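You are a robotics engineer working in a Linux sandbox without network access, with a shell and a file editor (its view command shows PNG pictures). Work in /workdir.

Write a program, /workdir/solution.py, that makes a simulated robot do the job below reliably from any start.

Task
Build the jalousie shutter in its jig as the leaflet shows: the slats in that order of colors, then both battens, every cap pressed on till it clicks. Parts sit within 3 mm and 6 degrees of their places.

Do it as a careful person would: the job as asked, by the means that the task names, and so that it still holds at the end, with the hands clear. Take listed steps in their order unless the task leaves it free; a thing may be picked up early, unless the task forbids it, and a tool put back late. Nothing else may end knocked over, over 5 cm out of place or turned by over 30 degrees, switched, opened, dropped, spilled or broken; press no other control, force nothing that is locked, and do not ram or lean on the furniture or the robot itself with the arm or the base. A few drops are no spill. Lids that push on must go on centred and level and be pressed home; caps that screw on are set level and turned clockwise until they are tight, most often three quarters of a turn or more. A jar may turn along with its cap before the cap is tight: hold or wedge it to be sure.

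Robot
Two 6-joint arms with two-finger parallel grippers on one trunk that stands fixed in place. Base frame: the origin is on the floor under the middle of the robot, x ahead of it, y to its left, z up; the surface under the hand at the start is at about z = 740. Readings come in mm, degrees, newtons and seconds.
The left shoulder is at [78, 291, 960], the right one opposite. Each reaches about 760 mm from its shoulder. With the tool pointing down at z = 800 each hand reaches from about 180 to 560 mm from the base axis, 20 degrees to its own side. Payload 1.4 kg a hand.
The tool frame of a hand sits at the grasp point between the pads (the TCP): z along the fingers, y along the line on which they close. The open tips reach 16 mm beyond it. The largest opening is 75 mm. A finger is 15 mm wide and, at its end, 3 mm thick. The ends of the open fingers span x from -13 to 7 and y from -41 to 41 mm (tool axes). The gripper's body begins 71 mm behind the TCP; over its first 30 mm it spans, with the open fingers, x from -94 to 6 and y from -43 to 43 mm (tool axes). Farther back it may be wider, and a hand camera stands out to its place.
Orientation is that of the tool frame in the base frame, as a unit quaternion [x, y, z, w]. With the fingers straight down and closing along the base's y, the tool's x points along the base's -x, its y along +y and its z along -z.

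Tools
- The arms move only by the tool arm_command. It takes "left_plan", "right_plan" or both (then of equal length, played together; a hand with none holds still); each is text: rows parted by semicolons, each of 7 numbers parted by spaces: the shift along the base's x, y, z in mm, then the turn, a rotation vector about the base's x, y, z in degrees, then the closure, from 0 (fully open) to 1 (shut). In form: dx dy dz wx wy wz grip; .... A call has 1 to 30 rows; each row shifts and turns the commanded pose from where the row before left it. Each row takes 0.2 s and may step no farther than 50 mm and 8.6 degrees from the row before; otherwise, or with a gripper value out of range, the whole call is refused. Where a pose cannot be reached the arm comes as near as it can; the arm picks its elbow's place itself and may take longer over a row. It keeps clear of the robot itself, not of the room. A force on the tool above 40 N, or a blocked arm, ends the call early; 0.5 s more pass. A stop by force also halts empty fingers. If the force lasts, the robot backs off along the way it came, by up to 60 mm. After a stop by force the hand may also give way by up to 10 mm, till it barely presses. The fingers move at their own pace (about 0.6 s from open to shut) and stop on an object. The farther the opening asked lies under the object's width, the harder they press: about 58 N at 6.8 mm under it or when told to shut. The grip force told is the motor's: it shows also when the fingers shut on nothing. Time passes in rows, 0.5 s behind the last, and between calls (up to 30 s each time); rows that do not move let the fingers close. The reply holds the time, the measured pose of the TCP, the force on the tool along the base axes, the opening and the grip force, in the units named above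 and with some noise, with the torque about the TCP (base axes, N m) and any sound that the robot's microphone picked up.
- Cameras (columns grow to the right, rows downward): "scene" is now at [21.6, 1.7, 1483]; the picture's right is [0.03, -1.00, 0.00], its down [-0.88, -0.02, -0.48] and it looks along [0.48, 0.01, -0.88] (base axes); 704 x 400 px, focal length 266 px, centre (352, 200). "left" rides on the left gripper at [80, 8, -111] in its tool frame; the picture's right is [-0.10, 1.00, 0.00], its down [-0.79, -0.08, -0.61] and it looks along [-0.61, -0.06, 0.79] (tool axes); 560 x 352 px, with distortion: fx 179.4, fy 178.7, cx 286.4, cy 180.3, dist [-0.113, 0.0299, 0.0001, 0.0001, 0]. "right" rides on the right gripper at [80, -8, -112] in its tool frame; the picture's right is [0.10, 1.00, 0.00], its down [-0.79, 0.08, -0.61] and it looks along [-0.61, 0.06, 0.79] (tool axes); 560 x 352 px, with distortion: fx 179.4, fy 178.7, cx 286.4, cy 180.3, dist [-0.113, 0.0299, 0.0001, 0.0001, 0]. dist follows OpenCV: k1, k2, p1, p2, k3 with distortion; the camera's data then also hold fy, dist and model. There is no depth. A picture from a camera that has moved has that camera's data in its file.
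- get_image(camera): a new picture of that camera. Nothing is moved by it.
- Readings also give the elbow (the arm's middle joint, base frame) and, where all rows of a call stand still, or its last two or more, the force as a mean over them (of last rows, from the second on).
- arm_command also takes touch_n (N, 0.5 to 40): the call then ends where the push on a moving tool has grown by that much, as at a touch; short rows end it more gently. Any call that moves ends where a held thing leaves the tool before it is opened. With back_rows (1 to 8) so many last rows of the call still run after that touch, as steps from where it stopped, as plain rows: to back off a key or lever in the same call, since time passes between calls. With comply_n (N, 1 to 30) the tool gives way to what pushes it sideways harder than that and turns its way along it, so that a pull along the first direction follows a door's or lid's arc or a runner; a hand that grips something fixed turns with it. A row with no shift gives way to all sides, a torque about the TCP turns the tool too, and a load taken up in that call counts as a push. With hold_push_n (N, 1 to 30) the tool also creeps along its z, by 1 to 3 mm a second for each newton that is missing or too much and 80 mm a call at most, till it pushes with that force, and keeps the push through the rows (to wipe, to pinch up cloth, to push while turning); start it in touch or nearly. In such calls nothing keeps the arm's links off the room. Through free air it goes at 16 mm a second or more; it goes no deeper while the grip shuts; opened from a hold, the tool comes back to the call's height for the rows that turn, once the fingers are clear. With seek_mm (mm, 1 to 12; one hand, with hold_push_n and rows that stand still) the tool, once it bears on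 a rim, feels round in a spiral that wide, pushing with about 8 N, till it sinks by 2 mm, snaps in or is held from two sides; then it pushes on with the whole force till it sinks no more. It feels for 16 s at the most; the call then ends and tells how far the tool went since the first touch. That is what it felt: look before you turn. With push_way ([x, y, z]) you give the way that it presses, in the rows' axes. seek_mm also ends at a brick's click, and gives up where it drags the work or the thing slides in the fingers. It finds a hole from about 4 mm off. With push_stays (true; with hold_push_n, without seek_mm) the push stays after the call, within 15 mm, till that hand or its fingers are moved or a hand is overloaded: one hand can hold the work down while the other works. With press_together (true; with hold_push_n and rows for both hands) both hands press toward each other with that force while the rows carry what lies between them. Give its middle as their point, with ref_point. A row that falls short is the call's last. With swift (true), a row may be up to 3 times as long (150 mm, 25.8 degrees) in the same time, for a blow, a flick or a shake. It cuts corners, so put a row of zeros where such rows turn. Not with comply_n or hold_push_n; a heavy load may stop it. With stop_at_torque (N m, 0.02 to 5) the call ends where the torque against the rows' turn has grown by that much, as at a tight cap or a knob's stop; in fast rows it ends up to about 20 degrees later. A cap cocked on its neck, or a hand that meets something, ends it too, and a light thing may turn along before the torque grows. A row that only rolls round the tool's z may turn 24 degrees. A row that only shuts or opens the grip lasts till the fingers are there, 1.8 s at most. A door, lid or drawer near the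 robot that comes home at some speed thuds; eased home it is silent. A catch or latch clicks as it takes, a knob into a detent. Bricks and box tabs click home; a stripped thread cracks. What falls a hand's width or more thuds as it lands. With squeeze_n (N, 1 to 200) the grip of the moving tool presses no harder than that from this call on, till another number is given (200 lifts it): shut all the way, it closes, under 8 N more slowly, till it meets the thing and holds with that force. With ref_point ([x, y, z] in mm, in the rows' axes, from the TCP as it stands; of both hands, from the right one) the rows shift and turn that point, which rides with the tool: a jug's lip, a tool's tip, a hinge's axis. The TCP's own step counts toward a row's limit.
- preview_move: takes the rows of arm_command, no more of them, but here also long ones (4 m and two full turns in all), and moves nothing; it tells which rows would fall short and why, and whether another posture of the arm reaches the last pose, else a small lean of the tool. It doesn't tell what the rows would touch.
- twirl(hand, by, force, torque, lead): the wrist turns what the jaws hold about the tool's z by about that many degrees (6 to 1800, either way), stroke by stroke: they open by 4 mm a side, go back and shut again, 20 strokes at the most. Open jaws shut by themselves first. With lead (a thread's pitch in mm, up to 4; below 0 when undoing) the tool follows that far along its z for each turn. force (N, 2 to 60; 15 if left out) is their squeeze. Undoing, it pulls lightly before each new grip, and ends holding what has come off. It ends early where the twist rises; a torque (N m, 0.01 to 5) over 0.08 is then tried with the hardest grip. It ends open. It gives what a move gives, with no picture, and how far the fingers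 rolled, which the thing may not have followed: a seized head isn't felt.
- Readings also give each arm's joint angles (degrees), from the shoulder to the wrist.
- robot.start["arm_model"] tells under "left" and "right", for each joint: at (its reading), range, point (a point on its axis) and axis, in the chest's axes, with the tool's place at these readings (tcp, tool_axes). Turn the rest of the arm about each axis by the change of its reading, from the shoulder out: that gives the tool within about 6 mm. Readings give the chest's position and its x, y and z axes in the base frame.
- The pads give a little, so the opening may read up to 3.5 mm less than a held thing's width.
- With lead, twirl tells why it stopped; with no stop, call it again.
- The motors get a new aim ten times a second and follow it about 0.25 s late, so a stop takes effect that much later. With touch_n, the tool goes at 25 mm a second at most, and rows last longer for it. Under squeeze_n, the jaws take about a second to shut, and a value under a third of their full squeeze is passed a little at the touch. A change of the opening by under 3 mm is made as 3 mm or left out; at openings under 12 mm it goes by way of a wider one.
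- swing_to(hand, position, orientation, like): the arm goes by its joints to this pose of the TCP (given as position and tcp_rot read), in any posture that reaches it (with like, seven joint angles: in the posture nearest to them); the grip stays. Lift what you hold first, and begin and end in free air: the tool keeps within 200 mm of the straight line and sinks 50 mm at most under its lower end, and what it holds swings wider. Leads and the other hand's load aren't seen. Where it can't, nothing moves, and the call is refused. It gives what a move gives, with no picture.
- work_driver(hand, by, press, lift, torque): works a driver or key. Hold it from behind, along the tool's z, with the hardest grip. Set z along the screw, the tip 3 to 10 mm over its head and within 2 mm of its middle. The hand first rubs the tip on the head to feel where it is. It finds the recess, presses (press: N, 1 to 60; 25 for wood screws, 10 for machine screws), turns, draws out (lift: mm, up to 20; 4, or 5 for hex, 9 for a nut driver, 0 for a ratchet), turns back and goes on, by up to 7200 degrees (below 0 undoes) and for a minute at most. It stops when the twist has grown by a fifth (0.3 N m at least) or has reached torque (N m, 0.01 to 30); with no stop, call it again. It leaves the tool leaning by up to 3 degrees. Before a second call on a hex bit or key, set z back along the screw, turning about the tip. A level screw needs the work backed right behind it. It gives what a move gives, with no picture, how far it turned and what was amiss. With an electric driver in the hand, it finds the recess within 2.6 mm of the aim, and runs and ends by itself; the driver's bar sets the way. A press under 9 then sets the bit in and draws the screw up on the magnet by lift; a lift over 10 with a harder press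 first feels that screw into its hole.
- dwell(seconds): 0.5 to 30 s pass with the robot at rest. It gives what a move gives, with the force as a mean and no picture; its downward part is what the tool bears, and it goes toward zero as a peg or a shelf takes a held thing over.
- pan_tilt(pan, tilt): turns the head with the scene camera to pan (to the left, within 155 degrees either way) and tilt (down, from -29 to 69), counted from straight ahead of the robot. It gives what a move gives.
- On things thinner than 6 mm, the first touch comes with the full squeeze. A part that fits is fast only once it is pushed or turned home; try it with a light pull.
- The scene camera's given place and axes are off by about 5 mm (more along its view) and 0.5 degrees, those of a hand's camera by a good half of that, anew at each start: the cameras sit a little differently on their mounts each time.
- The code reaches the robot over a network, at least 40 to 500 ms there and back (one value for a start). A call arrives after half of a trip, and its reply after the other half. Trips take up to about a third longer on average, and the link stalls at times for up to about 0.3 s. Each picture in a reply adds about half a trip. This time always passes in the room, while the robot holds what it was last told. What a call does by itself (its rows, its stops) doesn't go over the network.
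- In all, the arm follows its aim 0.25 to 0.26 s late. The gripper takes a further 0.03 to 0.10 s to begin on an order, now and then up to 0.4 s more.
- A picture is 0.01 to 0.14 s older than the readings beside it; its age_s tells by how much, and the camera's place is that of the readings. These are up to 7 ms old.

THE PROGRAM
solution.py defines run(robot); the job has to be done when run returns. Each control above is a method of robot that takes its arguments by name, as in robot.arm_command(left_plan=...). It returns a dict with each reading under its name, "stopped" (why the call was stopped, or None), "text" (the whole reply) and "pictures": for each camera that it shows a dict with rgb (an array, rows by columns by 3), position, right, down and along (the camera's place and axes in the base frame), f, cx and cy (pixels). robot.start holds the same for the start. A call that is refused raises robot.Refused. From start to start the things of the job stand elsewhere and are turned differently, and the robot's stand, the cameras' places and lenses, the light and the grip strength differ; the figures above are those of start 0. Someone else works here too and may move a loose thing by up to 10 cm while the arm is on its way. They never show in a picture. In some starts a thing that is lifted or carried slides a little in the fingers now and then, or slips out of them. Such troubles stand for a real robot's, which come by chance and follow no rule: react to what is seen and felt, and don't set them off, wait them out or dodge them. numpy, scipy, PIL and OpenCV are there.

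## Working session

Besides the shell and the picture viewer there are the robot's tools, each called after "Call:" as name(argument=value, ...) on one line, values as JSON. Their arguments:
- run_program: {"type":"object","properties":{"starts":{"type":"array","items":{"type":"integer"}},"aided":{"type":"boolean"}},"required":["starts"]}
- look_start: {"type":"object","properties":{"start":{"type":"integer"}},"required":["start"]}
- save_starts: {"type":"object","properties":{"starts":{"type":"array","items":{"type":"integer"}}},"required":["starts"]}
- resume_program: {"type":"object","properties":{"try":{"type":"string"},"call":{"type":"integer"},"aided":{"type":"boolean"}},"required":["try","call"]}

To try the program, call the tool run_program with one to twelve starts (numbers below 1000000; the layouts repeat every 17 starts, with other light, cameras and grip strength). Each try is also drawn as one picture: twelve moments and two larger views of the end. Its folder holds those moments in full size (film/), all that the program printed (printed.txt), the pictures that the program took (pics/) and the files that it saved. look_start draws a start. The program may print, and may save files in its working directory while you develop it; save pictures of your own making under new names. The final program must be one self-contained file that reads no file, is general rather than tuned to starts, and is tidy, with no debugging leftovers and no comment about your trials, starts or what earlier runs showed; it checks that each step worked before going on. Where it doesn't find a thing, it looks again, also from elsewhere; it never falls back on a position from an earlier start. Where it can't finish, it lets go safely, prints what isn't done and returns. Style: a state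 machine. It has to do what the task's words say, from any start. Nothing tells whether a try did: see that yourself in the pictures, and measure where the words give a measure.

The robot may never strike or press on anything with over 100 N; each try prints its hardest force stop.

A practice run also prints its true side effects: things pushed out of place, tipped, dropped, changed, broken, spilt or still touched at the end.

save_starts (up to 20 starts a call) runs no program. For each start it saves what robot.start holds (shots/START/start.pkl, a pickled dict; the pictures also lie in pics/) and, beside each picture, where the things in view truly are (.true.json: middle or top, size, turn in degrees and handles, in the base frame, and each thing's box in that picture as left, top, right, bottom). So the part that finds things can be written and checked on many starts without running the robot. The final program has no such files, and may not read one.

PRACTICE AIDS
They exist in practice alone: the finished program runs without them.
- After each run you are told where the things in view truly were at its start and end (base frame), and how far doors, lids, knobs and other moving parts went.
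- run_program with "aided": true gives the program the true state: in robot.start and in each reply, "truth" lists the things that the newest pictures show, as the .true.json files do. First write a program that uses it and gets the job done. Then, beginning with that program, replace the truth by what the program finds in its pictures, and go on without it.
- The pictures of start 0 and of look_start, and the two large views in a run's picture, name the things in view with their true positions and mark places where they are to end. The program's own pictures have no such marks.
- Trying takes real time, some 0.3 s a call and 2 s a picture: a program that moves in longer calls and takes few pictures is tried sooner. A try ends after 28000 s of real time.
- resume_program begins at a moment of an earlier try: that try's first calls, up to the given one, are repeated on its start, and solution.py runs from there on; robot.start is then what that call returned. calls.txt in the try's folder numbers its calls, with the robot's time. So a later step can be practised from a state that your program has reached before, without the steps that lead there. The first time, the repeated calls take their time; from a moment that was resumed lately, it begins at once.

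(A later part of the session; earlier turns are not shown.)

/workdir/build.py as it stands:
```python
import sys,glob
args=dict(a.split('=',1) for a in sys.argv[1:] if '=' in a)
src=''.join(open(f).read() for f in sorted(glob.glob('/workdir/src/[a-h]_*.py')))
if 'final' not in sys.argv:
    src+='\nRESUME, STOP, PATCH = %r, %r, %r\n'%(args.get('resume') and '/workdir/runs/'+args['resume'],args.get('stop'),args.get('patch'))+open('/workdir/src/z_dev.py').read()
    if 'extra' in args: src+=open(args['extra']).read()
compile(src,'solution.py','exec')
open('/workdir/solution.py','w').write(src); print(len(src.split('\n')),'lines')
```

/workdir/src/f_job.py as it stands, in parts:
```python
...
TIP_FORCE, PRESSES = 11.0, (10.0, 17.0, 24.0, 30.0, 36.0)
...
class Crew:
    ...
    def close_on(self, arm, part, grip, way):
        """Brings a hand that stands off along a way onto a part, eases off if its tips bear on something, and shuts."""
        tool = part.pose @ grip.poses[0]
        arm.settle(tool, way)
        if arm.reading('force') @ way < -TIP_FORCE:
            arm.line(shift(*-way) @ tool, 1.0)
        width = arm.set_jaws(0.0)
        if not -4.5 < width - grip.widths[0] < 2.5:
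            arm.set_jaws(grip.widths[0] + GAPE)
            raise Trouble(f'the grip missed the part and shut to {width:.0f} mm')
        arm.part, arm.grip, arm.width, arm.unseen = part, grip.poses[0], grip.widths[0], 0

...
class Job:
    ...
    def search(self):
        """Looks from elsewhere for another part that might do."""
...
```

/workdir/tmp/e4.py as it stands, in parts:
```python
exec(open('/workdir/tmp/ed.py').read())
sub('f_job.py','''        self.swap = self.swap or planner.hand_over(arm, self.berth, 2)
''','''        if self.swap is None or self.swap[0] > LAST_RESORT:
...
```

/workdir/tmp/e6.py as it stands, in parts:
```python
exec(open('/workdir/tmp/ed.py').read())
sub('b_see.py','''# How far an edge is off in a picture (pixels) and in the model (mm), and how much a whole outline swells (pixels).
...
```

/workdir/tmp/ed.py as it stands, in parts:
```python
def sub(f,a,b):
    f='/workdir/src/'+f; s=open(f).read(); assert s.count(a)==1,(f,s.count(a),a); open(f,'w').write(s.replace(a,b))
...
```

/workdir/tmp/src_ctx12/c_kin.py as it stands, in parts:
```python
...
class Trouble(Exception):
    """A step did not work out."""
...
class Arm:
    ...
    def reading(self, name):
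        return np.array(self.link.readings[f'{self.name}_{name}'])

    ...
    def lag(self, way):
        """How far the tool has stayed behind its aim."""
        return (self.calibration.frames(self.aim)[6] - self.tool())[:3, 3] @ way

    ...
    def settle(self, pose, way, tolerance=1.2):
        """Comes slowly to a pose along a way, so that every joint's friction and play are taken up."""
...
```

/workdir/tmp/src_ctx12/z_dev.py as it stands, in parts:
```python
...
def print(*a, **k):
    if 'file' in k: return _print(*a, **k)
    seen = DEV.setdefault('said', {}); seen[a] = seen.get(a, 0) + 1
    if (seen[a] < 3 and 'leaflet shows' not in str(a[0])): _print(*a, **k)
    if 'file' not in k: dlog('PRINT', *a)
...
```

View /workdir/tmp/z.png

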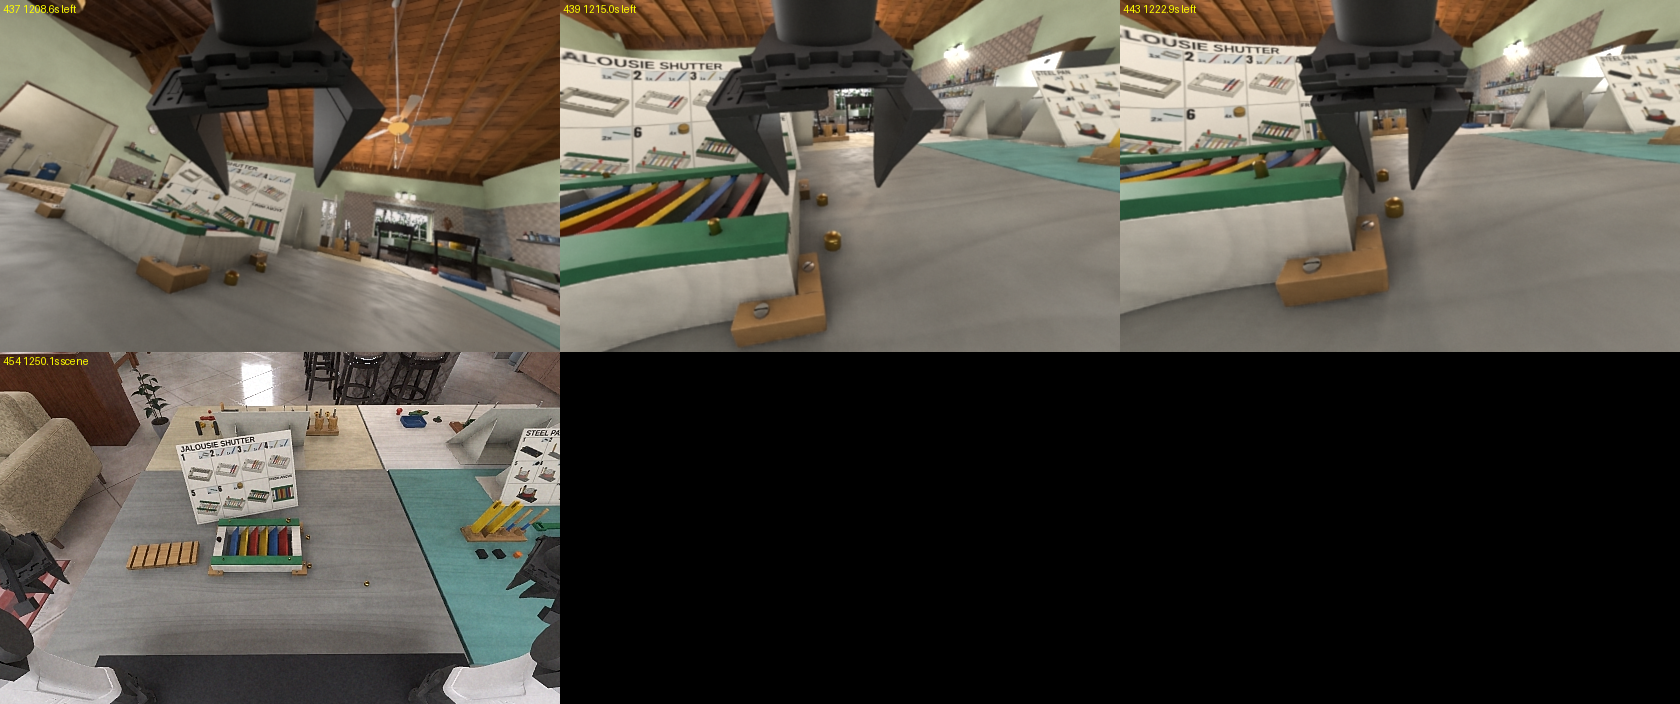

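```bash
cd /workdir && sed -n 440,456p runs/033_start218/calls.txt | cut -c1-330; grep -n "call " runs/033_start218/dev.txt | awk -F'[][ ]' '$2>=440 && $2<=454' | cut -c1-200; grep -n "stock\|PRINT\|STATE search" runs/033_start218/dev.txt | tail -20 | cut -c1-200; sed -n 170,393p src/c_kin.py
```

```text
440 1218.6 s arm_command
441 1220.7 s arm_command
442 1222.8 s arm_command
443 1222.9 s get_image
444 1226.1 s arm_command
445 1228.3 s arm_command
446 1230.4 s arm_command
447 1232.5 s arm_command
448 1234.5 s arm_command
449 1236.4 s arm_command
450 1239.0 s arm_command
451 1241.2 s arm_command
452 1248.0 s arm_command
453 1249.9 s arm_command
454 1250.1 s get_image
455 1263.1 s arm_command
456 1264.3 s arm_command
1057:[440 1219s/2074s]       call arm_command left 7  F [-3.7, 3.0, 1.5] w 30.2  
1058:[441 1221s/2075s]       call arm_command left 7  F [-0.5, -0.4, 2.4] w 30.2  
1059:[442 1223s/2077s]       call arm_command left 7  F [-1.4, 0.0, 4.3] w 30.2  
1065:[444 1226s/2084s]       call arm_command left 8  F [6.3, -7.9, 3.3] w 30.2  
1066:[445 1228s/2090s]       call arm_command left 7  F [4.0, -3.8, 6.7] w 29.9  
1067:[446 1230s/2096s]       call arm_command left 7  F [0.3, 0.5, 6.4] w 29.9  
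1068:[447 1232s/2103s]       call arm_command left 7  F [3.8, -4.8, 7.0] w 29.9  
1069:[448 1234s/2109s]       call arm_command left 7  F [-4.1, 4.6, 8.1] w 29.9  
1071:[449 1236s/2112s]       call arm_command left 4  F [2.1, -1.9, 5.5] w 0.0  
1072:[450 1239s/2116s]       call arm_command left 4  F [-2.1, -2.4, -1.8] w 29.6  
1075:[451 1241s/2120s]       call arm_command left 8  F [1.0, -1.1, -3.6] w 29.9  
1078:[452 1248s/2125s]       call arm_command left 30  F [4.4, 4.0, 2.8] w 29.9  
1079:[453 1250s/2127s]       call arm_command left 6  F [4.9, 2.3, 1.9] w 29.9  
678:[285 793s/1345s]    stock gr[41, -226, 5] gr[-62, -312, 5] br[-42, -184, 7] br[-10, -394, 7] br[-149, -367, 7] br[46, -182, 7]
813:[341 961s/1659s]    stock gr[-62, -312, 5] br[-10, -392, 7] br[-42, -184, 7] br[-148, -366, 7] br[46, -182, 7]
895:[375 1047s/1795s]    stock br[-42, -184, 7] br[-11, -393, 7] br[-148, -365, 7] br[46, -182, 7]
1030:[432 1185s/2025s]    stock br[-43, -184, 7] br[-149, -366, 7] br[46, -183, 7]
1073:[450 1239s/2116s] PRINT pick: the grip missed the part and shut to 0 mm
1082:[454 1250s/2134s]    stock br[-148, -367, 7] br[46, -183, 7]
1180:[501 1375s/2327s]    stock br[46, -184, 7]
1270:[538 1474s/2460s]    stock 
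1271:[538 1474s/2460s] STATE search cap 4 right
1317:[571 1576s/2545s] PRINT search: a brass part is not in sight
1318:[571 1576s/2545s]    stock re[34, 597, 31]
1324:[573 1577s/2547s]    stock 
1325:[573 1577s/2547s] STATE search cap 4 right
1368:[603 1666s/2621s] PRINT search: a brass part is not in sight
1369:[603 1666s/2621s]    stock 
1375:[605 1668s/2625s]    stock 
1376:[605 1668s/2625s] STATE search cap 4 right
1411:[629 1738s/2685s]    stock br[-79, -185, 7]
1550:[695 1896s/2880s]    stock 
1553:[695 1896s/2880s] PRINT the shutter is built

    def travel(self, degrees):
        """Lets the errors that pass with each move fade."""
        keep = np.ones((6, 6))
        keep[self.PASSING] = np.exp(-(degrees + degrees.mean()) / 12)
        self.state = self.state * keep
        keep = keep.ravel()
        self.covariance = self.covariance * np.outer(keep, keep) + np.diag(self.SPREAD.ravel() ** 2 * (1 - keep ** 2))

    def doubt(self, joints, sense):
        slopes = self.slopes(joints, sense)
        return slopes @ self.covariance @ slopes.T

    def learn(self, joints, sense, fit):
        start, prior = self.state, inverse(self.covariance)
        for _ in range(2):
            slopes = self.slopes(joints, sense)
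            miss = difference(self.camera(joints, sense), fit.pose) + slopes @ (self.state - start).ravel()
            self.covariance = inverse(prior + slopes.T @ fit.information @ slopes)
            self.state = start + (self.covariance @ slopes.T @ (fit.information @ miss + fit.pull)).reshape(6, 6)

    def find_mount(self, lens, pictures):
        """Finds where the camera sits on the hand; in the brightest of several pictures only the gripper is dark."""
        view = View(lens, MOUNTS[self.side], [], np.max(pictures, 0))
        fit = best_fit(view, [(view, Jaws(self.side))], [], spread(view, (3, 3, 3, 0.3, 0.3, 0.3)), 0.93, 20)
        if fit.share < 0.7:
            raise Trouble('the fingers are not seen clearly')
        self.mount = view.pose


# ---------------------------------------------------------------- moving an arm

class Trouble(Exception):
    """A step did not work out."""


class Link:
    """The robot, its latest readings, and whether it has heard something click."""

    def __init__(self, robot):
        self.robot, self.readings, self.clicked = robot, robot.start, False

    def ask(self, control, **arguments):
        try:
            reply = getattr(self.robot, control)(**arguments)
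        except self.robot.Refused as refusal:
            raise Trouble(f'{control} was refused: {refusal}') from refusal
        self.clicked |= bool(re.search('heard:.*(snap|click)', reply['text']))
        return reply

    def call(self, control, **arguments):
        self.readings = self.ask(control, **arguments)
        return self.readings

    def picture(self, camera):
        return self.ask('get_image', camera=camera)['pictures'][camera]


class Arm:
    """Leads the links along paths, making up for the joints' friction, play and softness."""
    STIFFNESS = np.radians([400.0, 400.0, 400.0, 18.0, 18.0, 18.0])

    def __init__(self, link, name):
        self.link, self.name, self.side = link, name, 1 if name == 'right' else -1
        self.calibration, self.lens = Calibration(self.side), Lens(link.readings['pictures'][name])
        self.friction, self.bias, self.sense = np.array([0.12, 0.42, 0.35, 0.8, 0.55, 0.52]), np.zeros(6), np.ones(6)
        self.opening, self.part, self.grip, self.width, self.unseen = FULL_OPENING, None, None, 0.0, 0
        self.order = self.joints = self.aim = self.turning_point = self.haven = self.adrift = None
        self.restart()

    def reading(self, name):
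        return np.array(self.link.readings[f'{self.name}_{name}'])

    def read_pose(self):
        pose = shift(*self.reading('position'))
        pose[:3, :3] = Rotation.from_quat(self.reading('tcp_rot')).as_matrix()
        return pose

    def restart(self):
        """Goes on from the measured pose, where the robot's own aim is not known."""
        self.order, self.adrift = self.read_pose(), True
        self.joints = solve_joints(self.side, self.order)[0]
        self.aim = self.turning_point = self.angles()
        self.carry_part()

    def take_aim(self):
        """Tells the robot its aim outright; later rows then count from a known pose."""
        place, quaternion = self.order[:3, 3].tolist(), Rotation.from_matrix(self.order[:3, :3]).as_quat().tolist()
        self.adrift = False
        if self.link.call('swing_to', hand=self.name, position=place, orientation=quaternion)['stopped']:
            self.restart()

    def angles(self):
        return self.joints + self.calibration.error(self.joints, self.sense)

    def tool(self):
        return self.calibration.frames(self.angles())[6]

    def lag(self, way):
        """How far the tool has stayed behind its aim."""
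        return (self.calibration.frames(self.aim)[6] - self.tool())[:3, 3] @ way

    def holds(self):
        return self.part is not None and self.reading('grip_width') > self.width - 5

    def learn(self, fit):
        """Corrects the calibration by a fit of the camera's pose."""
        before = self.angles()
        self.calibration.learn(self.joints, self.sense, fit)
        change = self.angles() - before
        self.aim, self.turning_point = self.aim + change, self.turning_point + change
        self.carry_part()

    def hand(self, tool, opening):
        fingers = [Thing(FINGERS[side], tool @ shift(y=side * opening / 2)) for side in (1, -1)]
        return fingers + [Thing(PALM, tool), Thing(CAMERA[self.side], tool)]

    def body(self, angles=None, opening=None):
        """The arm as things: two fingers, the palm, the camera, the links, and the room that the wrist claims."""
        frames = self.calibration.frames(self.angles() if angles is None else angles)
        return (self.hand(frames[6], self.reading('grip_width') if opening is None else opening)
                + [Thing([solid], frames[joint]) for joint, solid in (LINKS | {3: ROUND_WRIST}).items()])

    def skin(self, tools, openings):
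        """Points on the hand at each of these poses and openings, and the distance that each has to keep."""
        jaw = FINGER_SKIN[:, :3] + np.multiply.outer(openings, (0, 0.5, 0))[..., None, :]
        palm = PALM_SKIN[self.side]
        points = [carry(tools, jaw), carry(tools, jaw * (1, -1, 1)), carry(tools, palm[:, :3])]
        return np.concatenate(points, -2), np.r_[FINGER_SKIN[:, 3], FINGER_SKIN[:, 3], palm[:, 3]]

    def send(self, orders):
        """Plays poses in the robot's own reckoning, which counts in tenths."""
        rows = []
        for order in orders:
            length, angle = gap(self.order, order)
            for pieces in range(int(max(length / 48, angle / 8.3)) + 1, 0, -1):
                step = (difference(self.order, order) / pieces).round(1)
                rows.append(' '.join(f'{value:.1f}' for value in step) + f' {1 - self.opening / FULL_OPENING:.2f}')
                self.order = moved(self.order, step)
        for first in range(0, len(rows), 30):
            reply = self.link.call('arm_command', **{f'{self.name}_plan': ';'.join(rows[first:first + 30])})
            if reply['stopped'] or 'out of reach' in reply['text']:
                self.restart()
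                raise Trouble(reply['stopped'] or f'the {self.name} arm has fallen short')
        self.joints = solve_joints(self.side, self.read_pose())[0]
        self.carry_part()
        if self.part and not self.holds():
            raise Trouble('the part has left the fingers')

    def carry_part(self):
        if self.part:
            self.part.pose = self.tool() @ inverse(self.grip)

    def follow(self, path, rest=2, push=(0.0, 0.0, 0.0)):
        """Leads the links through a path of angles, a row for each, bearing down with `push` newtons."""
        orders = []
        for angles in path:
            ahead = (angles - self.turning_point) * self.sense
            self.sense = np.where(ahead < -0.08, -self.sense, self.sense)
            self.turning_point = np.where((ahead > 0) | (ahead < -0.08), angles, self.turning_point)
            self.calibration.travel(np.abs(angles - self.aim))
            self.aim, joints = angles, angles - self.calibration.error(angles, self.sense)
            load = jacobian(self.side, angles)[:3].T @ push / np.radians(1000) / self.STIFFNESS
            order = joints + self.friction * self.sense + self.bias + load
            order[2] = max(order[2], STRAIGHTEST_ELBOW)
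            orders.append(chain(self.side, order)[6])
        self.send(orders + orders[-1:] * rest)

    def steps(self, start, goal, pace):
        """Angles that lead straight to the goal, at about `pace` mm a row."""
        tools = self.calibration.frames(np.linspace(start, goal, 6))[:, 6]
        shifts, turns = gap(tools[:-1], tools[1:])
        count = int(max(shifts.max(), turns.max() * 5.5) * 5 / pace) + 1
        return list(np.linspace(start, goal, count + 1)[1:])

    def sweep_through(self, waypoints):
        """Moves briskly through waypoints in free air and eases into the last, its haven for close work."""
        if self.adrift:
            self.take_aim()
        path, self.haven = [self.aim], None
        for waypoint in waypoints:
            path += self.steps(path[-1], waypoint, 36)
        self.follow(path[1:-1] + [path[-1] + (path[-2] - path[-1]) * share for share in (0.4, 0.15, 0.05, 0)], rest=3)
        self.haven = self.calibration.frames(self.aim)[6]

    def line(self, pose, pace):
        """Moves the tool on a straight line, at `pace` mm a row."""
        start = self.calibration.frames(self.aim)[6]
        step = difference(start, pose)
        count = int(max(norm(step[:3]), norm(step[3:]) * 3) / pace) + 1
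        angles, slack = self.calibration.solve(np.array([moved(start, step * (k + 1) / count) for k in range(count)]))
        if slack.min() < -1:
            raise Trouble(f'the {self.name} arm cannot follow a line')
        self.follow(angles)

    def settle(self, pose, way, tolerance=1.2):
        """Comes slowly to a pose along a way, so that every joint's friction and play are taken up."""
        for attempt in range(5):
            (back, goal), slack = self.calibration.solve(np.array([shift(*-6 * way) @ pose, pose]))
            if slack.min() < -1:
                raise Trouble(f'the {self.name} arm cannot reach its pose')
            lead = np.where(np.abs(goal - back) > 0.1, goal - back, 0.1 * self.sense)
            back = goal - np.sign(lead) * np.maximum(np.abs(lead), 0.35)
            self.follow(self.steps(self.aim, back, 8) + list(np.linspace(back, goal, 5)), rest=1)
            lag = np.clip(self.aim - self.angles(), -1.5, 1.5) * (0.7 if attempt == 0 else 0.45)
            self.bias, self.friction = self.bias + 0.85 * lag, np.clip(self.friction + 0.15 * lag * self.sense, 0.03, 2)
            miss = difference(pose, self.tool())
            if max(norm(np.cross(miss[:3], way)), abs(miss[:3] @ way) / 2, norm(miss[3:]) * 1.3) < tolerance:
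                return
        if norm(miss[:3]) > tolerance + 5:
            self.bias = np.zeros(6)
            self.restart()
            raise Trouble(f'the {self.name} arm does not come to its pose')

    def set_jaws(self, opening):
        self.opening = float(np.clip(opening, 0, FULL_OPENING))
        self.send([self.order] * 4)
        return float(self.reading('grip_width'))

    def snap(self):
        """Takes a picture; its camera's data tell where the motors have come to rest."""
        picture = self.link.picture(self.name)
        self.joints = solve_joints(self.side, camera_pose(picture) @ inverse(MOUNTS[self.side]))[0]
        return picture['rgb']
```

```bash
cd /workdir && cat > tmp/grips.py <<'E'
import glob,re,numpy as np
rows=[]
for f in sorted(glob.glob('runs/03[0-3]_*/dev.txt')+glob.glob('runs/02[7-9]_*/dev.txt')):
    L=open(f).read().split('\n'); state=''
    for i,l in enumerate(L):
        if 'STATE' in l: state=l.split('STATE')[1].strip()
        if state.startswith('pick') and 'settled' in l:
            nxt=L[i+1]
            if 'picture' in nxt: continue
            m=np.array([float(x) for x in re.search(r'\[([-\d. e]+)\] q',l.split('settled')[1]).group(1).split()])
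            F=re.search(r'F \[([^\]]+)\]',L[i-1]); F=[float(x) for x in F.group(1).split(',')]
            n=0; j=i-1
            while 'call arm_command' in L[j]: n+=1; j-=1
            tail=' '.join(x for x in L[i+1:i+8] if 'PRINT' in x)
            w=re.search(r' w ([\d.]+)',nxt).group(1)
            rows.append((m[2],f.split('/')[1],state,m[:3].round(1).tolist(),F,n,w,tail[-50:]))
caps=[r for r in rows if 'cap' in r[2]]
print(len(rows),len(caps))
for r in sorted(caps,key=lambda r:-r[0])[:14]: print(r[1:])
print()
for r in sorted([r for r in rows if r not in caps],key=lambda r:-r[0])[:8]: print(r[1:])
E
python3 tmp/grips.py; sed -n 1,200p src/e_plan.py
```

```text
470 169
('033_start218', 'pick cap 2 left', [2.3, -1.8, 3.6], [-4.1, 4.6, 8.1], 5, '0.0', 'NT pick: the grip missed the part and shut to 0 mm')
('027_start106', 'pick cap 4 right', [0.9, 0.5, 1.9], [-14.6, -3.5, 3.8], 1, '14.4', '')
('027_start103', 'pick cap 2 left', [0.3, -0.1, 1.8], [0.4, -0.5, 1.6], 5, '14.8', '')
('030_start142', 'pick cap 1 right', [-0.2, -0.5, 1.8], [0.0, 0.7, 3.1], 1, '14.1', '')
('027_start104', 'pick cap 4 left', [0.1, -0.7, 1.7], [0.4, 0.9, 3.8], 2, '14.8', '')
('030_start143', 'pick cap 4 right', [0.5, -0.8, 1.6], [-15.3, 4.4, 2.9], 1, '14.2', '')
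('033_start217', 'pick cap 1 right', [0.2, -0.9, 1.6], [-0.5, 0.4, 3.5], 1, '15.0', '')
('033_start224', 'pick cap 4 right', [0.8, -0.3, 1.6], [-15.7, 0.9, 4.0], 2, '14.7', '')
('030_start139', 'pick cap 4 right', [0.4, -0.2, 1.5], [-9.5, -1.8, 3.0], 2, '14.4', '')
('029_start122', 'pick cap 4 right', [1.0, 0.0, 1.4], [-10.3, -3.8, 3.4], 1, '14.6', '')
('027_start108', 'pick cap 4 left', [0.3, -0.9, 1.4], [-1.3, 0.7, 2.7], 1, '14.9', '')
('033_start228', 'pick cap 2 right', [-0.3, 0.3, 1.2], [-0.4, 0.1, 2.7], 1, '14.5', '')
('027_start105', 'pick cap 1 left', [0.0, -0.7, 1.2], [0.6, 1.2, 3.6], 2, '14.7', '')
('027_start105', 'pick cap 3 right', [0.6, -0.5, 1.2], [-0.8, 0.5, 3.3], 1, '14.6', '')

('030_start134', 'pick the table right', [0.2, -0.5, 2.6], [-1.0, -13.5, 22.7], 5, '14.6', '')
('033_start225', 'pick the near batten right', [0.6, -0.4, 2.3], [-0.8, -1.4, 9.0], 1, '29.9', '')
('030_start134', 'pick the table right', [0.3, 1.1, 2.1], [-2.9, -1.1, 9.9], 5, '14.4', '')
('033_start217', 'pick the far batten right', [0.2, -1.2, 1.9], [-4.5, -1.0, 8.8], 1, '29.9', '')
('033_start213', 'pick the table right', [-0.1, 0.8, 1.9], [-0.9, 0.5, 4.6], 3, '14.4', '')
('029_start118', 'pick the far batten right', [0.2, -0.4, 1.8], [6.0, -2.0, 8.4], 1, '29.9', '')
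('029_start128', 'pick the far batten left', [0.1, 1.0, 1.8], [0.7, 0.6, 4.5], 1, '29.6', '')
('029_start123', 'pick the near batten right', [1.0, 0.2, 1.8], [-2.7, -1.7, 8.5], 1, '30.0', '')


# ---------------------------------------------------------------- grips and berths

PAD, TIP = np.array([2.0, 0.0, 12.0]), np.array([[-3.0, 0.0, 16.0], [6.0, 0.0, 16.0]])
UPRIGHT = np.array([0.0, 0.0, -1.0])
GAPE, LET_GO = 14.0, 7.0


class Grips:
    """Poses of the tool in a part's axes, the widths that they close on, and how awkward they are."""

    def __init__(self, poses, widths, costs):
        self.poses = np.reshape(poses, (-1, 4, 4))
        self.widths, self.costs = (np.broadcast_to(values, len(self.poses)) for values in (widths, costs))

    def __getitem__(self, which):
        return Grips(self.poses[which], self.widths[which], self.costs[which])

    def __add__(self, other):
        return Grips(np.r_[self.poses, other.poses], np.r_[self.widths, other.widths], np.r_[self.costs, other.costs])

    def __len__(self):
        return len(self.poses)

    def plus(self, costs):
        """Those grips that are still possible with these further costs."""
        return Grips(self.poses, self.widths, self.costs + costs)[np.isfinite(costs)]

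    def shortlist(self, count, chance):
        return self[np.argsort(self.costs + chance.exponential(0.6, len(self)))[:count]]

    def under(self, symmetries):
        count = len(symmetries)
        return Grips(symmetries @ self.poses[:, None], self.widths.repeat(count), self.costs.repeat(count))


def pinch(offset, lean, floor):
    """Grips from above that close along y at x = offset, lean toward x, and reach down to z = floor."""
    leaning = turn(Y, -lean) @ DOWN
    lowest = carry(leaning, TIP - PAD)[..., Z].min(-1)
    return shift(offset, 0.0, floor - lowest) @ leaning @ shift(*-PAD)


def slat_grips():
    """By the faces, or by the long edges when it lies flat."""
    offset, lean = grid(np.arange(-48, 49, 12), np.arange(-20, 56, 5)).T
    costs = (offset / 45) ** 2 + ((lean - 20) / 40) ** 2
    return (Grips(pinch(offset, lean, SLAT_HALF[Z] - 15), 2 * SLAT_HALF[Y], costs)
            + Grips(turn(X, -90.0) @ pinch(offset, lean, 1 - SLAT_HALF[Y]), 2 * SLAT_HALF[Z], costs + 1)[::3])


def batten_grips():
    """Across the width; rolled so that the pads bear on two opposite edges; or by the faces at a corner."""
    offset, lean, roll = grid(np.arange(-140, 141, 20), np.arange(-24, 65, 8), (0, -15, 15, -21, 21)).T
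    cos, sin = np.cos(np.radians(roll)), np.abs(np.sin(np.radians(roll)))
    bite = np.where(roll == 0, BATTEN_HALF[Z] - 1, np.abs(BATTEN_HALF[Y] * sin - BATTEN_HALF[Z] * cos) + 5)
    costs = (offset / 80) ** 2 + ((lean - 15) / 45) ** 2 + (roll / 11) ** 2
    across = Grips(turn(X, roll) @ pinch(offset, lean, -bite), 2 * (BATTEN_HALF[Y] * cos + BATTEN_HALF[Z] * sin), costs)
    heading, flip = grid(np.arange(10, 91, 8), (0, 180)).T
    corner = shift(BATTEN_HALF[X] - 13, 13 - BATTEN_HALF[Y]) @ turn(Z, heading) @ turn(X, -90.0) @ turn(Z, flip)
    return across + Grips(corner @ shift(*-PAD), 2 * BATTEN_HALF[Z], 3.0)


def cap_grips():
    """Low down on its wall; for a long reach also a little higher."""
    lean, far = np.r_[-50:45:5, 45:58:1.25], np.r_[50:61:1.25]
    return (Grips(pinch(0.0, lean, 4.0 - CAP_HEIGHT / 2), 2 * CAP_RADIUS, ((lean - 15) / 30) ** 2)
            + Grips(pinch(0.0, far, 6.0 - CAP_HEIGHT / 2), 2 * CAP_RADIUS, ((far - 15) / 30) ** 2 + 2.5))


def postures():
    """Poses of the hand at every heading and lean, with the edge of its fingertips at the origin."""
    heading, lean = grid(np.arange(0, 360, 15), np.arange(-45, 61, 7.5)).T
    return Grips(turn(Z, heading) @ turn(Y, -lean) @ DOWN @ shift(*-TIP[(lean >= 0) * 1].T), 0.0, (lean / 30) ** 2)


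HALF_TURNS = np.array([np.eye(4)] + [turn(axis, 180.0) for axis in (Z, X, Y)])
GRIPS = {Slat: slat_grips(), Batten: batten_grips(), Cap: cap_grips()}
ALL_ROUND = Grips(turn(Y, np.arange(0.0, 360.0, 7.5)) @ shift(*-PAD), 2 * CAP_RADIUS, 0.0)
POSTURES = postures()
PART_SKIN = {kind: kind.SOLID.skin(14) for kind in GRIPS}
SYMMETRIES = {Slat: HALF_TURNS, Batten: HALF_TURNS, Cap: turn(Z, np.arange(0.0, 360.0, 5.0))}


class Berth:
    """Where a part belongs. It goes in along its z and meets the frame `entry` mm before it is home.

    `stops` lists how far from home its going in is checked, and `releases` how far from home it may be let go.
    `targets` are the poses that will do; a cap may come tilted, since it rights itself.
    """

    def __init__(self, name, kind, colour, home, entry=0.0, stops=(), releases=(0,), tilts=(0, -7, 7)):
        self.name, self.kind, self.colour, self.home, self.way = name, kind, colour, home, -home[:3, Z]
        self.entry, self.stops, self.releases = entry, stops, releases
        self.targets, self.costs = home @ HALF_TURNS, np.zeros(len(HALF_TURNS))
        if kind is Cap:
            heading, tilt = grid(np.arange(0, 360, 6 if entry else 12), tilts).T
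            mouth = MOUTH[0, Z] + (0.0 if entry else CAP_RADIUS * np.abs(np.sin(np.radians(tilt))))
            self.targets = home @ shift(z=mouth) @ turn(Z, heading) @ turn(Y, tilt) @ shift(*-MOUTH[0])
            self.costs = np.abs(tilt) / 3.5

    def short_of(self, pose, length):
        return shift(*-length * self.way) @ pose

    def offsets(self, pose, wanted):
        """By how much the corners of a part's leading end are off where they should be."""
        depths = carry(wanted, self.kind.SOLID.corners) @ self.way
        leading = MOUTH if self.kind is Cap else self.kind.SOLID.corners[depths > depths.max() - 1]
        return carry(pose, leading) - carry(wanted, leading)

    def aside(self, pose, wanted):
        return norm(np.cross(self.offsets(pose, wanted), self.way)).max()

    def behind(self, pose, wanted):
        return -(self.offsets(pose, wanted) @ self.way).min()


def berths(frame, order):
    """The leaflet's steps: the slats from the right, the far and the near batten, and the caps."""
    result = [Berth(f'slat {number + 1}', Slat, colour, frame.pose @ shift(0.0, y + 14.8, 25.9) @ turn(X, GROOVE_SLANT),
                    52.0, (43, 36), (4, 8, 12, 17, 23)) for number, (y, colour) in enumerate(zip(GROOVES, order))]
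    result += [Berth(f'the {name} batten', Batten, 'green', frame.pose @ shift(x, 0.0, FRAME_TOP + BATTEN_HALF[Z])
                     @ turn(Z, 90.0), PIN_TOP - FRAME_TOP, (8,), (2, 5, 8, 10, 12))
               for name, x in (('far', PINS[0, X]), ('near', PINS[-1, X]))]
    height = FRAME_TOP + 2 * BATTEN_HALF[Z]
    return result + [Berth(f'cap {number + 1}', Cap, 'brass', frame.pose @ shift(x, y, height + CAP_HEIGHT / 2),
                           PIN_TOP - height) for number, (x, y) in enumerate(PINS)]


# ---------------------------------------------------------------- planning

PARKED = np.array([-45.0, 2.0, 98.0, 65.0, 90.0, 0.0])
STAND_OFF, CLEAR_STRIP = 40.0, (-290.0, -200.0)
SWAP_COST, RELAY_COST, LAST_RESORT = 2.0, 3.0, 40.0
WITHDRAWAL, RUN_UP, RAKED_TO = 28.0, 16.0, (660.0, 675.0, 690.0)


def strain(spare, least, weight=18.0):
    """The cost of working with this much to spare; a little less than the least is a last resort."""
    return np.select([spare > least, spare > least - 1.5], [weight / (np.maximum(spare, 0) + 2), LAST_RESORT], np.inf)


def off_trunk(points):
    """How far a cloud of points keeps from the trunk and the shoulders."""
    return np.maximum(points[..., X] - 172.0, np.abs(points[..., Y]) - 400.0).min(-1)


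class Planner:
    """Chooses grips, hand-overs, viewpoints and routes that the arms can reach and that touch nothing.

    With some `whim` it strays from its best choice, so that a step that failed is tried in another way.
    """

    def __init__(self, arms, bench, chance, whim=0.0):
        self.arms, self.bench, self.chance, self.whim, self.spots = arms, bench, chance, whim, {}

    def other(self, arm):
        return self.arms[arm is self.arms[0]]

    def without(self, part):
        """A planner for the time when a part has been picked up."""
        planner = copy.copy(self)
        planner.bench = copy.copy(self.bench)
        planner.bench.loose = [other for other in self.bench.loose if other is not part]
        return planner

    def uniform(self, low, high, count):
        return self.chance.uniform(low, high, (count,) + np.shape(low))

    def room(self, arm, tools, openings, things):
        """How much room the hand has to spare at each pose. The fingertips may go right down to the table."""
        points, margins = arm.skin(tools, openings)
        height = points[..., Z] - TABLE
        height = np.where((margins == 0) & (height > 0.3), np.inf, height - 0.3)
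        room = (np.minimum(distance(points, things, 40.0), height) - margins).min(-1)
        return np.minimum(off_trunk(points) - 15, room)

    def link_room(self, arm, angles, things):
        """How far the arm's links keep from things and from the table at each of these angles."""
        frames = arm.calibration.frames(angles)
        points = np.concatenate([carry(frames[:, joint], cloud) for joint, cloud in LINK_SKIN.items()], 1)
        return np.minimum(distance(points, things), points[..., Z] - TABLE).min(-1)

    def whole_room(self, arm, angles, opening, things, laden=True):
        """How much room the whole arm, with what it carries, has to spare at each of these angles."""
        tools = arm.calibration.frames(angles)[:, 6]
        points, margins = arm.skin(tools, opening)
        if laden and arm.part:
            load = carry(tools @ inverse(arm.grip), PART_SKIN[type(arm.part)])
            points, margins = np.concatenate([points, load], 1), np.r_[margins, np.zeros(load.shape[1])]
        room = (np.minimum(distance(points, things), points[..., Z] - TABLE) - margins).min(-1)
        return np.min([room, off_trunk(points), self.link_room(arm, angles, things) - 10], 0)

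    def obstacles(self, arm):
        other = self.other(arm)
        return self.bench.things() + other.body() + ([other.part] if other.part else [])

    def rate(self, arm, tools, openings, way, stretch, things):
        """The cost of working at each of these poses of the tool, coming along a way and drawing back."""
```

```bash
cd /workdir && python3 - <<'E'
exec(open('/workdir/tmp/ed.py').read())
sub('f_job.py',"""        arm.settle(tool, way)
        if arm.reading('force') @ way < -TIP_FORCE:
""","""        arm.settle(tool, way)
        if isinstance(part, Cap) and arm.lag(way) > 3.0:
            raise Trouble('the hand does not get down to the cap')
        if arm.reading('force') @ way < -TIP_FORCE:
""")
E
grep -n "settled" runs/03[6-8]_start213/dev.txt | head; grep -n "STATE\|PRINT\|line end" runs/038_start213/dev.txt | head -30; python3 build.py resume=033_start213/ck/613.pkl "patch=job.regrips=0; job.state=job.tug"
```

```text
runs/038_start213/dev.txt:35:[623 1903s/77s]     settled right [-0.06 -0.49 -0.47  0.04 -0.04 -0.02] q [ 34.  59.  66.   3.  67. -24.]
1:[607 0s/1s] STATE press cap 4 right
3:[608 1876s/6s]     line end right [-0.04  0.71  3.57  0.48  0.35 -0.07]
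5:[609 1878s/11s]     line end right [-0.04  0.79  6.19  0.69  0.43  0.07]
16:[613 1881s/25s] STATE snap cap 4 right
31:[621 1894s/63s] STATE regrip cap 4 right
32:[621 1894s/63s] PRINT regrip: cap 4 has not clicked
38:[625 1907s/85s]     line end right [-0.17 -0.03  1.    0.07  0.29  0.05]
39:[625 1907s/85s] STATE snap cap 4 right
46:[631 1917s/105s]     line end right [ 0.78  1.02  1.12  0.1  -0.2   0.16]
47:[631 1917s/105s] STATE survey cap 4 right
53:[634 1931s/111s] STATE finish cap 4 right
54:[634 1931s/111s] PRINT the shutter is built
2600 lines
```

Call:
resume_program(try="033_start213", call=613)

```text
start 213: the program ran to its end; ended at 2006 s after 45 calls; force stops 0; side effects: none; picture: runs/039_start213/film.png
truly, at the start (base frame, mm): blue slat middle [461.0, 226.0, 771.0], turned -109.0 degrees; yellow slat middle [513.0, 377.0, 771.0], turned -109.0 degrees; red slat middle [474.0, 264.0, 771.0], turned -109.0 degrees; yellow slat middle [447.0, 188.0, 771.0], turned -109.0 degrees; blue slat middle [500.0, 339.0, 771.0], turned -109.0 degrees; red slat middle [487.0, 302.0, 771.0], turned -109.0 degrees; green batten middle [454.0, -53.0, 744.0], turned -92.0 degrees; green batten middle [697.0, -293.0, 744.0], turned 6.0 degrees; brass dome cap middle [573.0, -478.0, 747.0], turned -127.0 degrees; brass dome cap middle [493.0, -270.0, 747.0], turned -147.0 degrees; brass dome cap middle [756.0, -379.0, 747.0], turned 20.0 degrees; slat holder middle [480.0, 283.0, 751.0], turned -109.0 degrees
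truly, at the end (base frame, mm): blue slat middle [646.0, -73.0, 765.0], turned 90.0 degrees; yellow slat middle [644.0, 35.0, 765.0], turned -90.0 degrees; red slat middle [646.0, -109.0, 765.0], turned -90.0 degrees; yellow slat middle [645.0, -37.0, 765.0], turned 90.0 degrees; blue slat middle [645.0, 71.0, 765.0], turned -90.0 degrees; red slat middle [644.0, -1.0, 765.0], turned -90.0 degrees; green batten middle [727.0, -20.0, 792.0], turned -90.0 degrees; green batten middle [562.0, -20.0, 792.0], turned 90.0 degrees; brass dome cap middle [727.0, 91.0, 803.0], turned -53.0 degrees; brass dome cap middle [728.0, -129.0, 803.0], turned -82.0 degrees; brass dome cap middle [562.0, 90.0, 803.0], turned 77.0 degrees; slat holder middle [480.0, 283.0, 751.0], turned -109.0 degrees
tug: cap 4 has not gone onto its pin
the shutter is built
real 200 s, robot 2005 s, calls 658
```

```bash
cd /workdir; grep -n "STATE\|PRINT\|line end\|call arm_command\|locate" runs/039_start213/dev.txt | cut -c1-200 | head -70
```

```text
1:[613 0s/25s] STATE tug cap 4 right
2:[614 1886s/32s]       call arm_command right 9  F [0.3, -0.1, -4.2] w 14.2  
3:[614 1886s/32s]     line end right [-1.19  0.69  0.55 -0.06  0.6  -0.32]
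4:[614 1886s/32s] PRINT tug: cap 4 has not gone onto its pin
5:[614 1886s/32s] STATE recover cap 4 right
6:[615 1888s/34s]       call arm_command right 7  F [-0.7, -1.3, -3.6] w 14.2  
7:[615 1888s/34s]     line end right [ 0.18 -0.42 -0.22 -0.3  -0.03 -0.12]
8:[615 1888s/34s] STATE carry cap 4 right
9:[615 1888s/34s] STATE present cap 4 right
10:[616 1894s/39s]       call arm_command left 24  F [-1.5, -3.1, -3.3] w 74.7  
11:[617 1896s/41s]       call arm_command right 8  F [4.7, 3.1, -2.3] w 14.2  
12:[618 1905s/52s]       call arm_command left 23  F [0.8, 0.0, 3.6] w 74.7  
20:[620 1905s/58s]     locate True [-80.  112.1  99.4]  in berth axes [ 1.73  1.57 36.42  0.21  0.04 -0.15]
21:[620 1905s/58s] STATE align cap 4 right
22:[621 1912s/63s]       call arm_command right 9  F [-8.7, -7.4, 2.4] w 14.2  
23:[622 1914s/66s]       call arm_command right 7  F [0.5, -1.1, 3.9] w 14.2  
24:[623 1917s/69s]       call arm_command right 7  F [0.0, -0.7, 2.4] w 14.2  
33:[625 1917s/75s]     locate True [-80.9 108.4  73.2]  in berth axes [ 0.85 -2.15 10.24 -0.02 -0.3   0.  ]
34:[626 1924s/86s]       call arm_command right 7  F [-1.6, -1.6, 3.3] w 14.2  
35:[627 1926s/88s]       call arm_command right 7  F [-1.5, -2.3, 2.7] w 14.2  
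36:[628 1928s/90s]       call arm_command right 7  F [0.1, -0.6, 2.1] w 14.2  
38:[628 1928s/90s] STATE press cap 4 right
39:[629 1932s/96s]       call arm_command right 11  F [-11.0, -7.8, 8.5] w 14.2  
40:[629 1932s/96s]     line end right [ 1.3   0.99  4.06  0.44 -0.2  -0.09]
41:[629 1932s/96s] STATE align cap 4 right
42:[630 1934s/100s]       call arm_command right 8  F [-1.9, -2.8, 2.9] w 14.2  
51:[632 1934s/105s]     locate True [-80.3 111.6  71.7]  in berth axes [ 1.48  1.03  8.71 -5.4   3.12 -0.02]
52:[633 1942s/112s]       call arm_command right 11  F [0.2, -0.5, 3.5] w 14.2  
53:[634 1944s/115s]       call arm_command right 8  F [-2.7, -2.7, 4.1] w 14.2  
54:[635 1947s/118s]       call arm_command right 8  F [0.0, -1.0, 3.5] w 14.2  
55:[636 1949s/120s]       call arm_command right 8  F [-2.2, -3.2, 3.9] w 14.2  
56:[637 1952s/123s]       call arm_command right 8  F [-2.2, -2.2, 3.2] w 14.2  
65:[639 1952s/128s]     locate True [-81.4 110.1  73.5]  in berth axes [ 0.41 -0.46 10.46 -0.04  0.18  0.02]
66:[640 1959s/135s]       call arm_command right 7  F [0.3, 0.1, 3.0] w 14.2  
67:[641 1961s/137s]       call arm_command right 8  F [1.0, 0.7, 3.2] w 14.2  
68:[642 1964s/140s]       call arm_command right 8  F [-1.9, -1.9, 4.4] w 14.2  
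70:[642 1964s/140s] STATE press cap 4 right
71:[643 1967s/145s]       call arm_command right 11  F [-1.0, -1.9, 6.1] w 14.2  
72:[643 1967s/145s]     line end right [ 0.4   0.84  3.4   0.13 -0.18  0.03]
73:[643 1967s/145s] STATE align cap 4 right
74:[644 1969s/149s]       call arm_command right 8  F [0.4, -0.8, 3.4] w 14.2  
75:[645 1972s/151s]       call arm_command right 8  F [1.1, -0.5, 2.6] w 14.2  
76:[646 1974s/153s]       call arm_command right 8  F [-2.2, -2.2, 3.4] w 14.2  
84:[648 1974s/157s]     locate True [-82.7 109.3  72.8]  in berth axes [-0.96 -1.27  9.82 -0.13  0.07 -0.  ]
85:[648 1974s/157s] STATE press cap 4 right
86:[649 1980s/165s]       call arm_command right 11  F [-1.9, -1.3, 3.4] w 14.2  
87:[649 1980s/165s]     line end right [ 1.36  0.86  1.55  0.39 -0.38  0.12]
88:[650 1982s/170s]       call arm_command right 5  F [-5.8, -3.5, 4.1] w 14.2  
89:[650 1982s/170s]     line end right [ 1.08  1.35  1.8   0.47 -0.45  0.01]
90:[650 1982s/170s] STATE snap cap 4 right
91:[651 1984s/174s]       call arm_command right 3  F [-2.3, -3.3, 11.1] w 14.2  
92:[652 1985s/178s]       call arm_command right 3  F [-6.1, -5.4, 15.8] w 14.2  
93:[653 1987s/182s]       call arm_command right 3  F [-1.8, -1.7, 18.2] w 14.2  ['heard: snap']
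94:[654 1989s/187s]       call arm_command right 5  F [-5.5, -3.4, -1.0] w 14.2  
95:[655 1990s/191s]       call arm_command right 4  F [4.3, 3.2, -0.6] w 23.4  
96:[656 1993s/193s]       call arm_command right 7  F [8.0, 5.5, -3.7] w 23.4  
97:[656 1993s/193s]     line end right [0.02 1.32 1.97 0.05 0.02 0.31]
98:[656 1993s/193s] STATE survey cap 4 right
99:[657 1998s/196s]       call arm_command left 23  F [-2.4, -5.0, -4.4] w 74.7  
100:[658 2005s/200s]       call arm_command right 30  F [1.1, -0.1, -2.5] w 23.4  
103:[658 2005s/200s] STATE finish cap 4 right
104:[658 2005s/200s] PRINT the shutter is built
```

```bash
cd /workdir && python3 build.py final && cp solution.py tmp/final_v2.py && rm -rf tmp/src_ctx13 && cp -r src tmp/src_ctx13 && awk 'length>120{print FILENAME": "FNR}' solution.py; python3 - <<'E'
import ast,re,collections
s=open('/workdir/solution.py').read(); t=ast.parse(s)
words=collections.Counter(re.findall(r'[A-Za-z_]\w*',s))
names=set()
for n in ast.walk(t):
    if isinstance(n,(ast.FunctionDef,ast.ClassDef)): names.add(n.name)
    if isinstance(n,ast.Name) and isinstance(n.ctx,ast.Store): names.add(n.id)
    if isinstance(n,ast.Attribute) and isinstance(n.ctx,ast.Store): names.add(n.attr)
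    if isinstance(n,ast.alias): names.add(n.asname or n.name)
    if isinstance(n,ast.arg): names.add(n.arg)
print('used once:',sorted(n for n in names if words[n]<2))
print([l for l in s.split('\n') if re.search(r'open\(|truth|pickle|imwrite|start \d|trial|debug',l)])
E
sed -n 1,40p solution.py
```

```text
2432 lines
used once: ['__add__', '__getitem__', '__len__']
[]
"""Builds the jalousie shutter in its jig: six slats, two battens, four caps.

The shutter frame is the reference for everything. Cameras and parts are located by fitting
the edges of solid models to the pictures, and each arm is calibrated against the frame as
it works. Lengths are in mm, angles in degrees, and poses are 4 x 4 matrices in the base frame.
"""
import contextlib
import copy
import itertools
import re

import cv2
import numpy as np
from scipy.linalg import block_diag, eigvalsh
from scipy.sparse.csgraph import dijkstra
from scipy.spatial import ConvexHull
from scipy.spatial.transform import Rotation

X, Y, Z = 0, 1, 2
TABLE = 740.0


# ---------------------------------------------------------------- poses

def shift(x=0.0, y=0.0, z=0.0):
    offset = np.stack(np.broadcast_arrays(x, y, z), -1)
    pose = np.tile(np.eye(4), offset.shape[:-1] + (1, 1))
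    pose[..., :3, 3] = offset
    return pose


def turn(axis, degrees):
    angle = np.radians(degrees)
    i, j = (axis + 1) % 3, (axis + 2) % 3
    pose = np.tile(np.eye(4), np.shape(angle) + (1, 1))
    pose[..., i, i] = pose[..., j, j] = np.cos(angle)
    pose[..., j, i], pose[..., i, j] = np.sin(angle), -np.sin(angle)
    return pose
```

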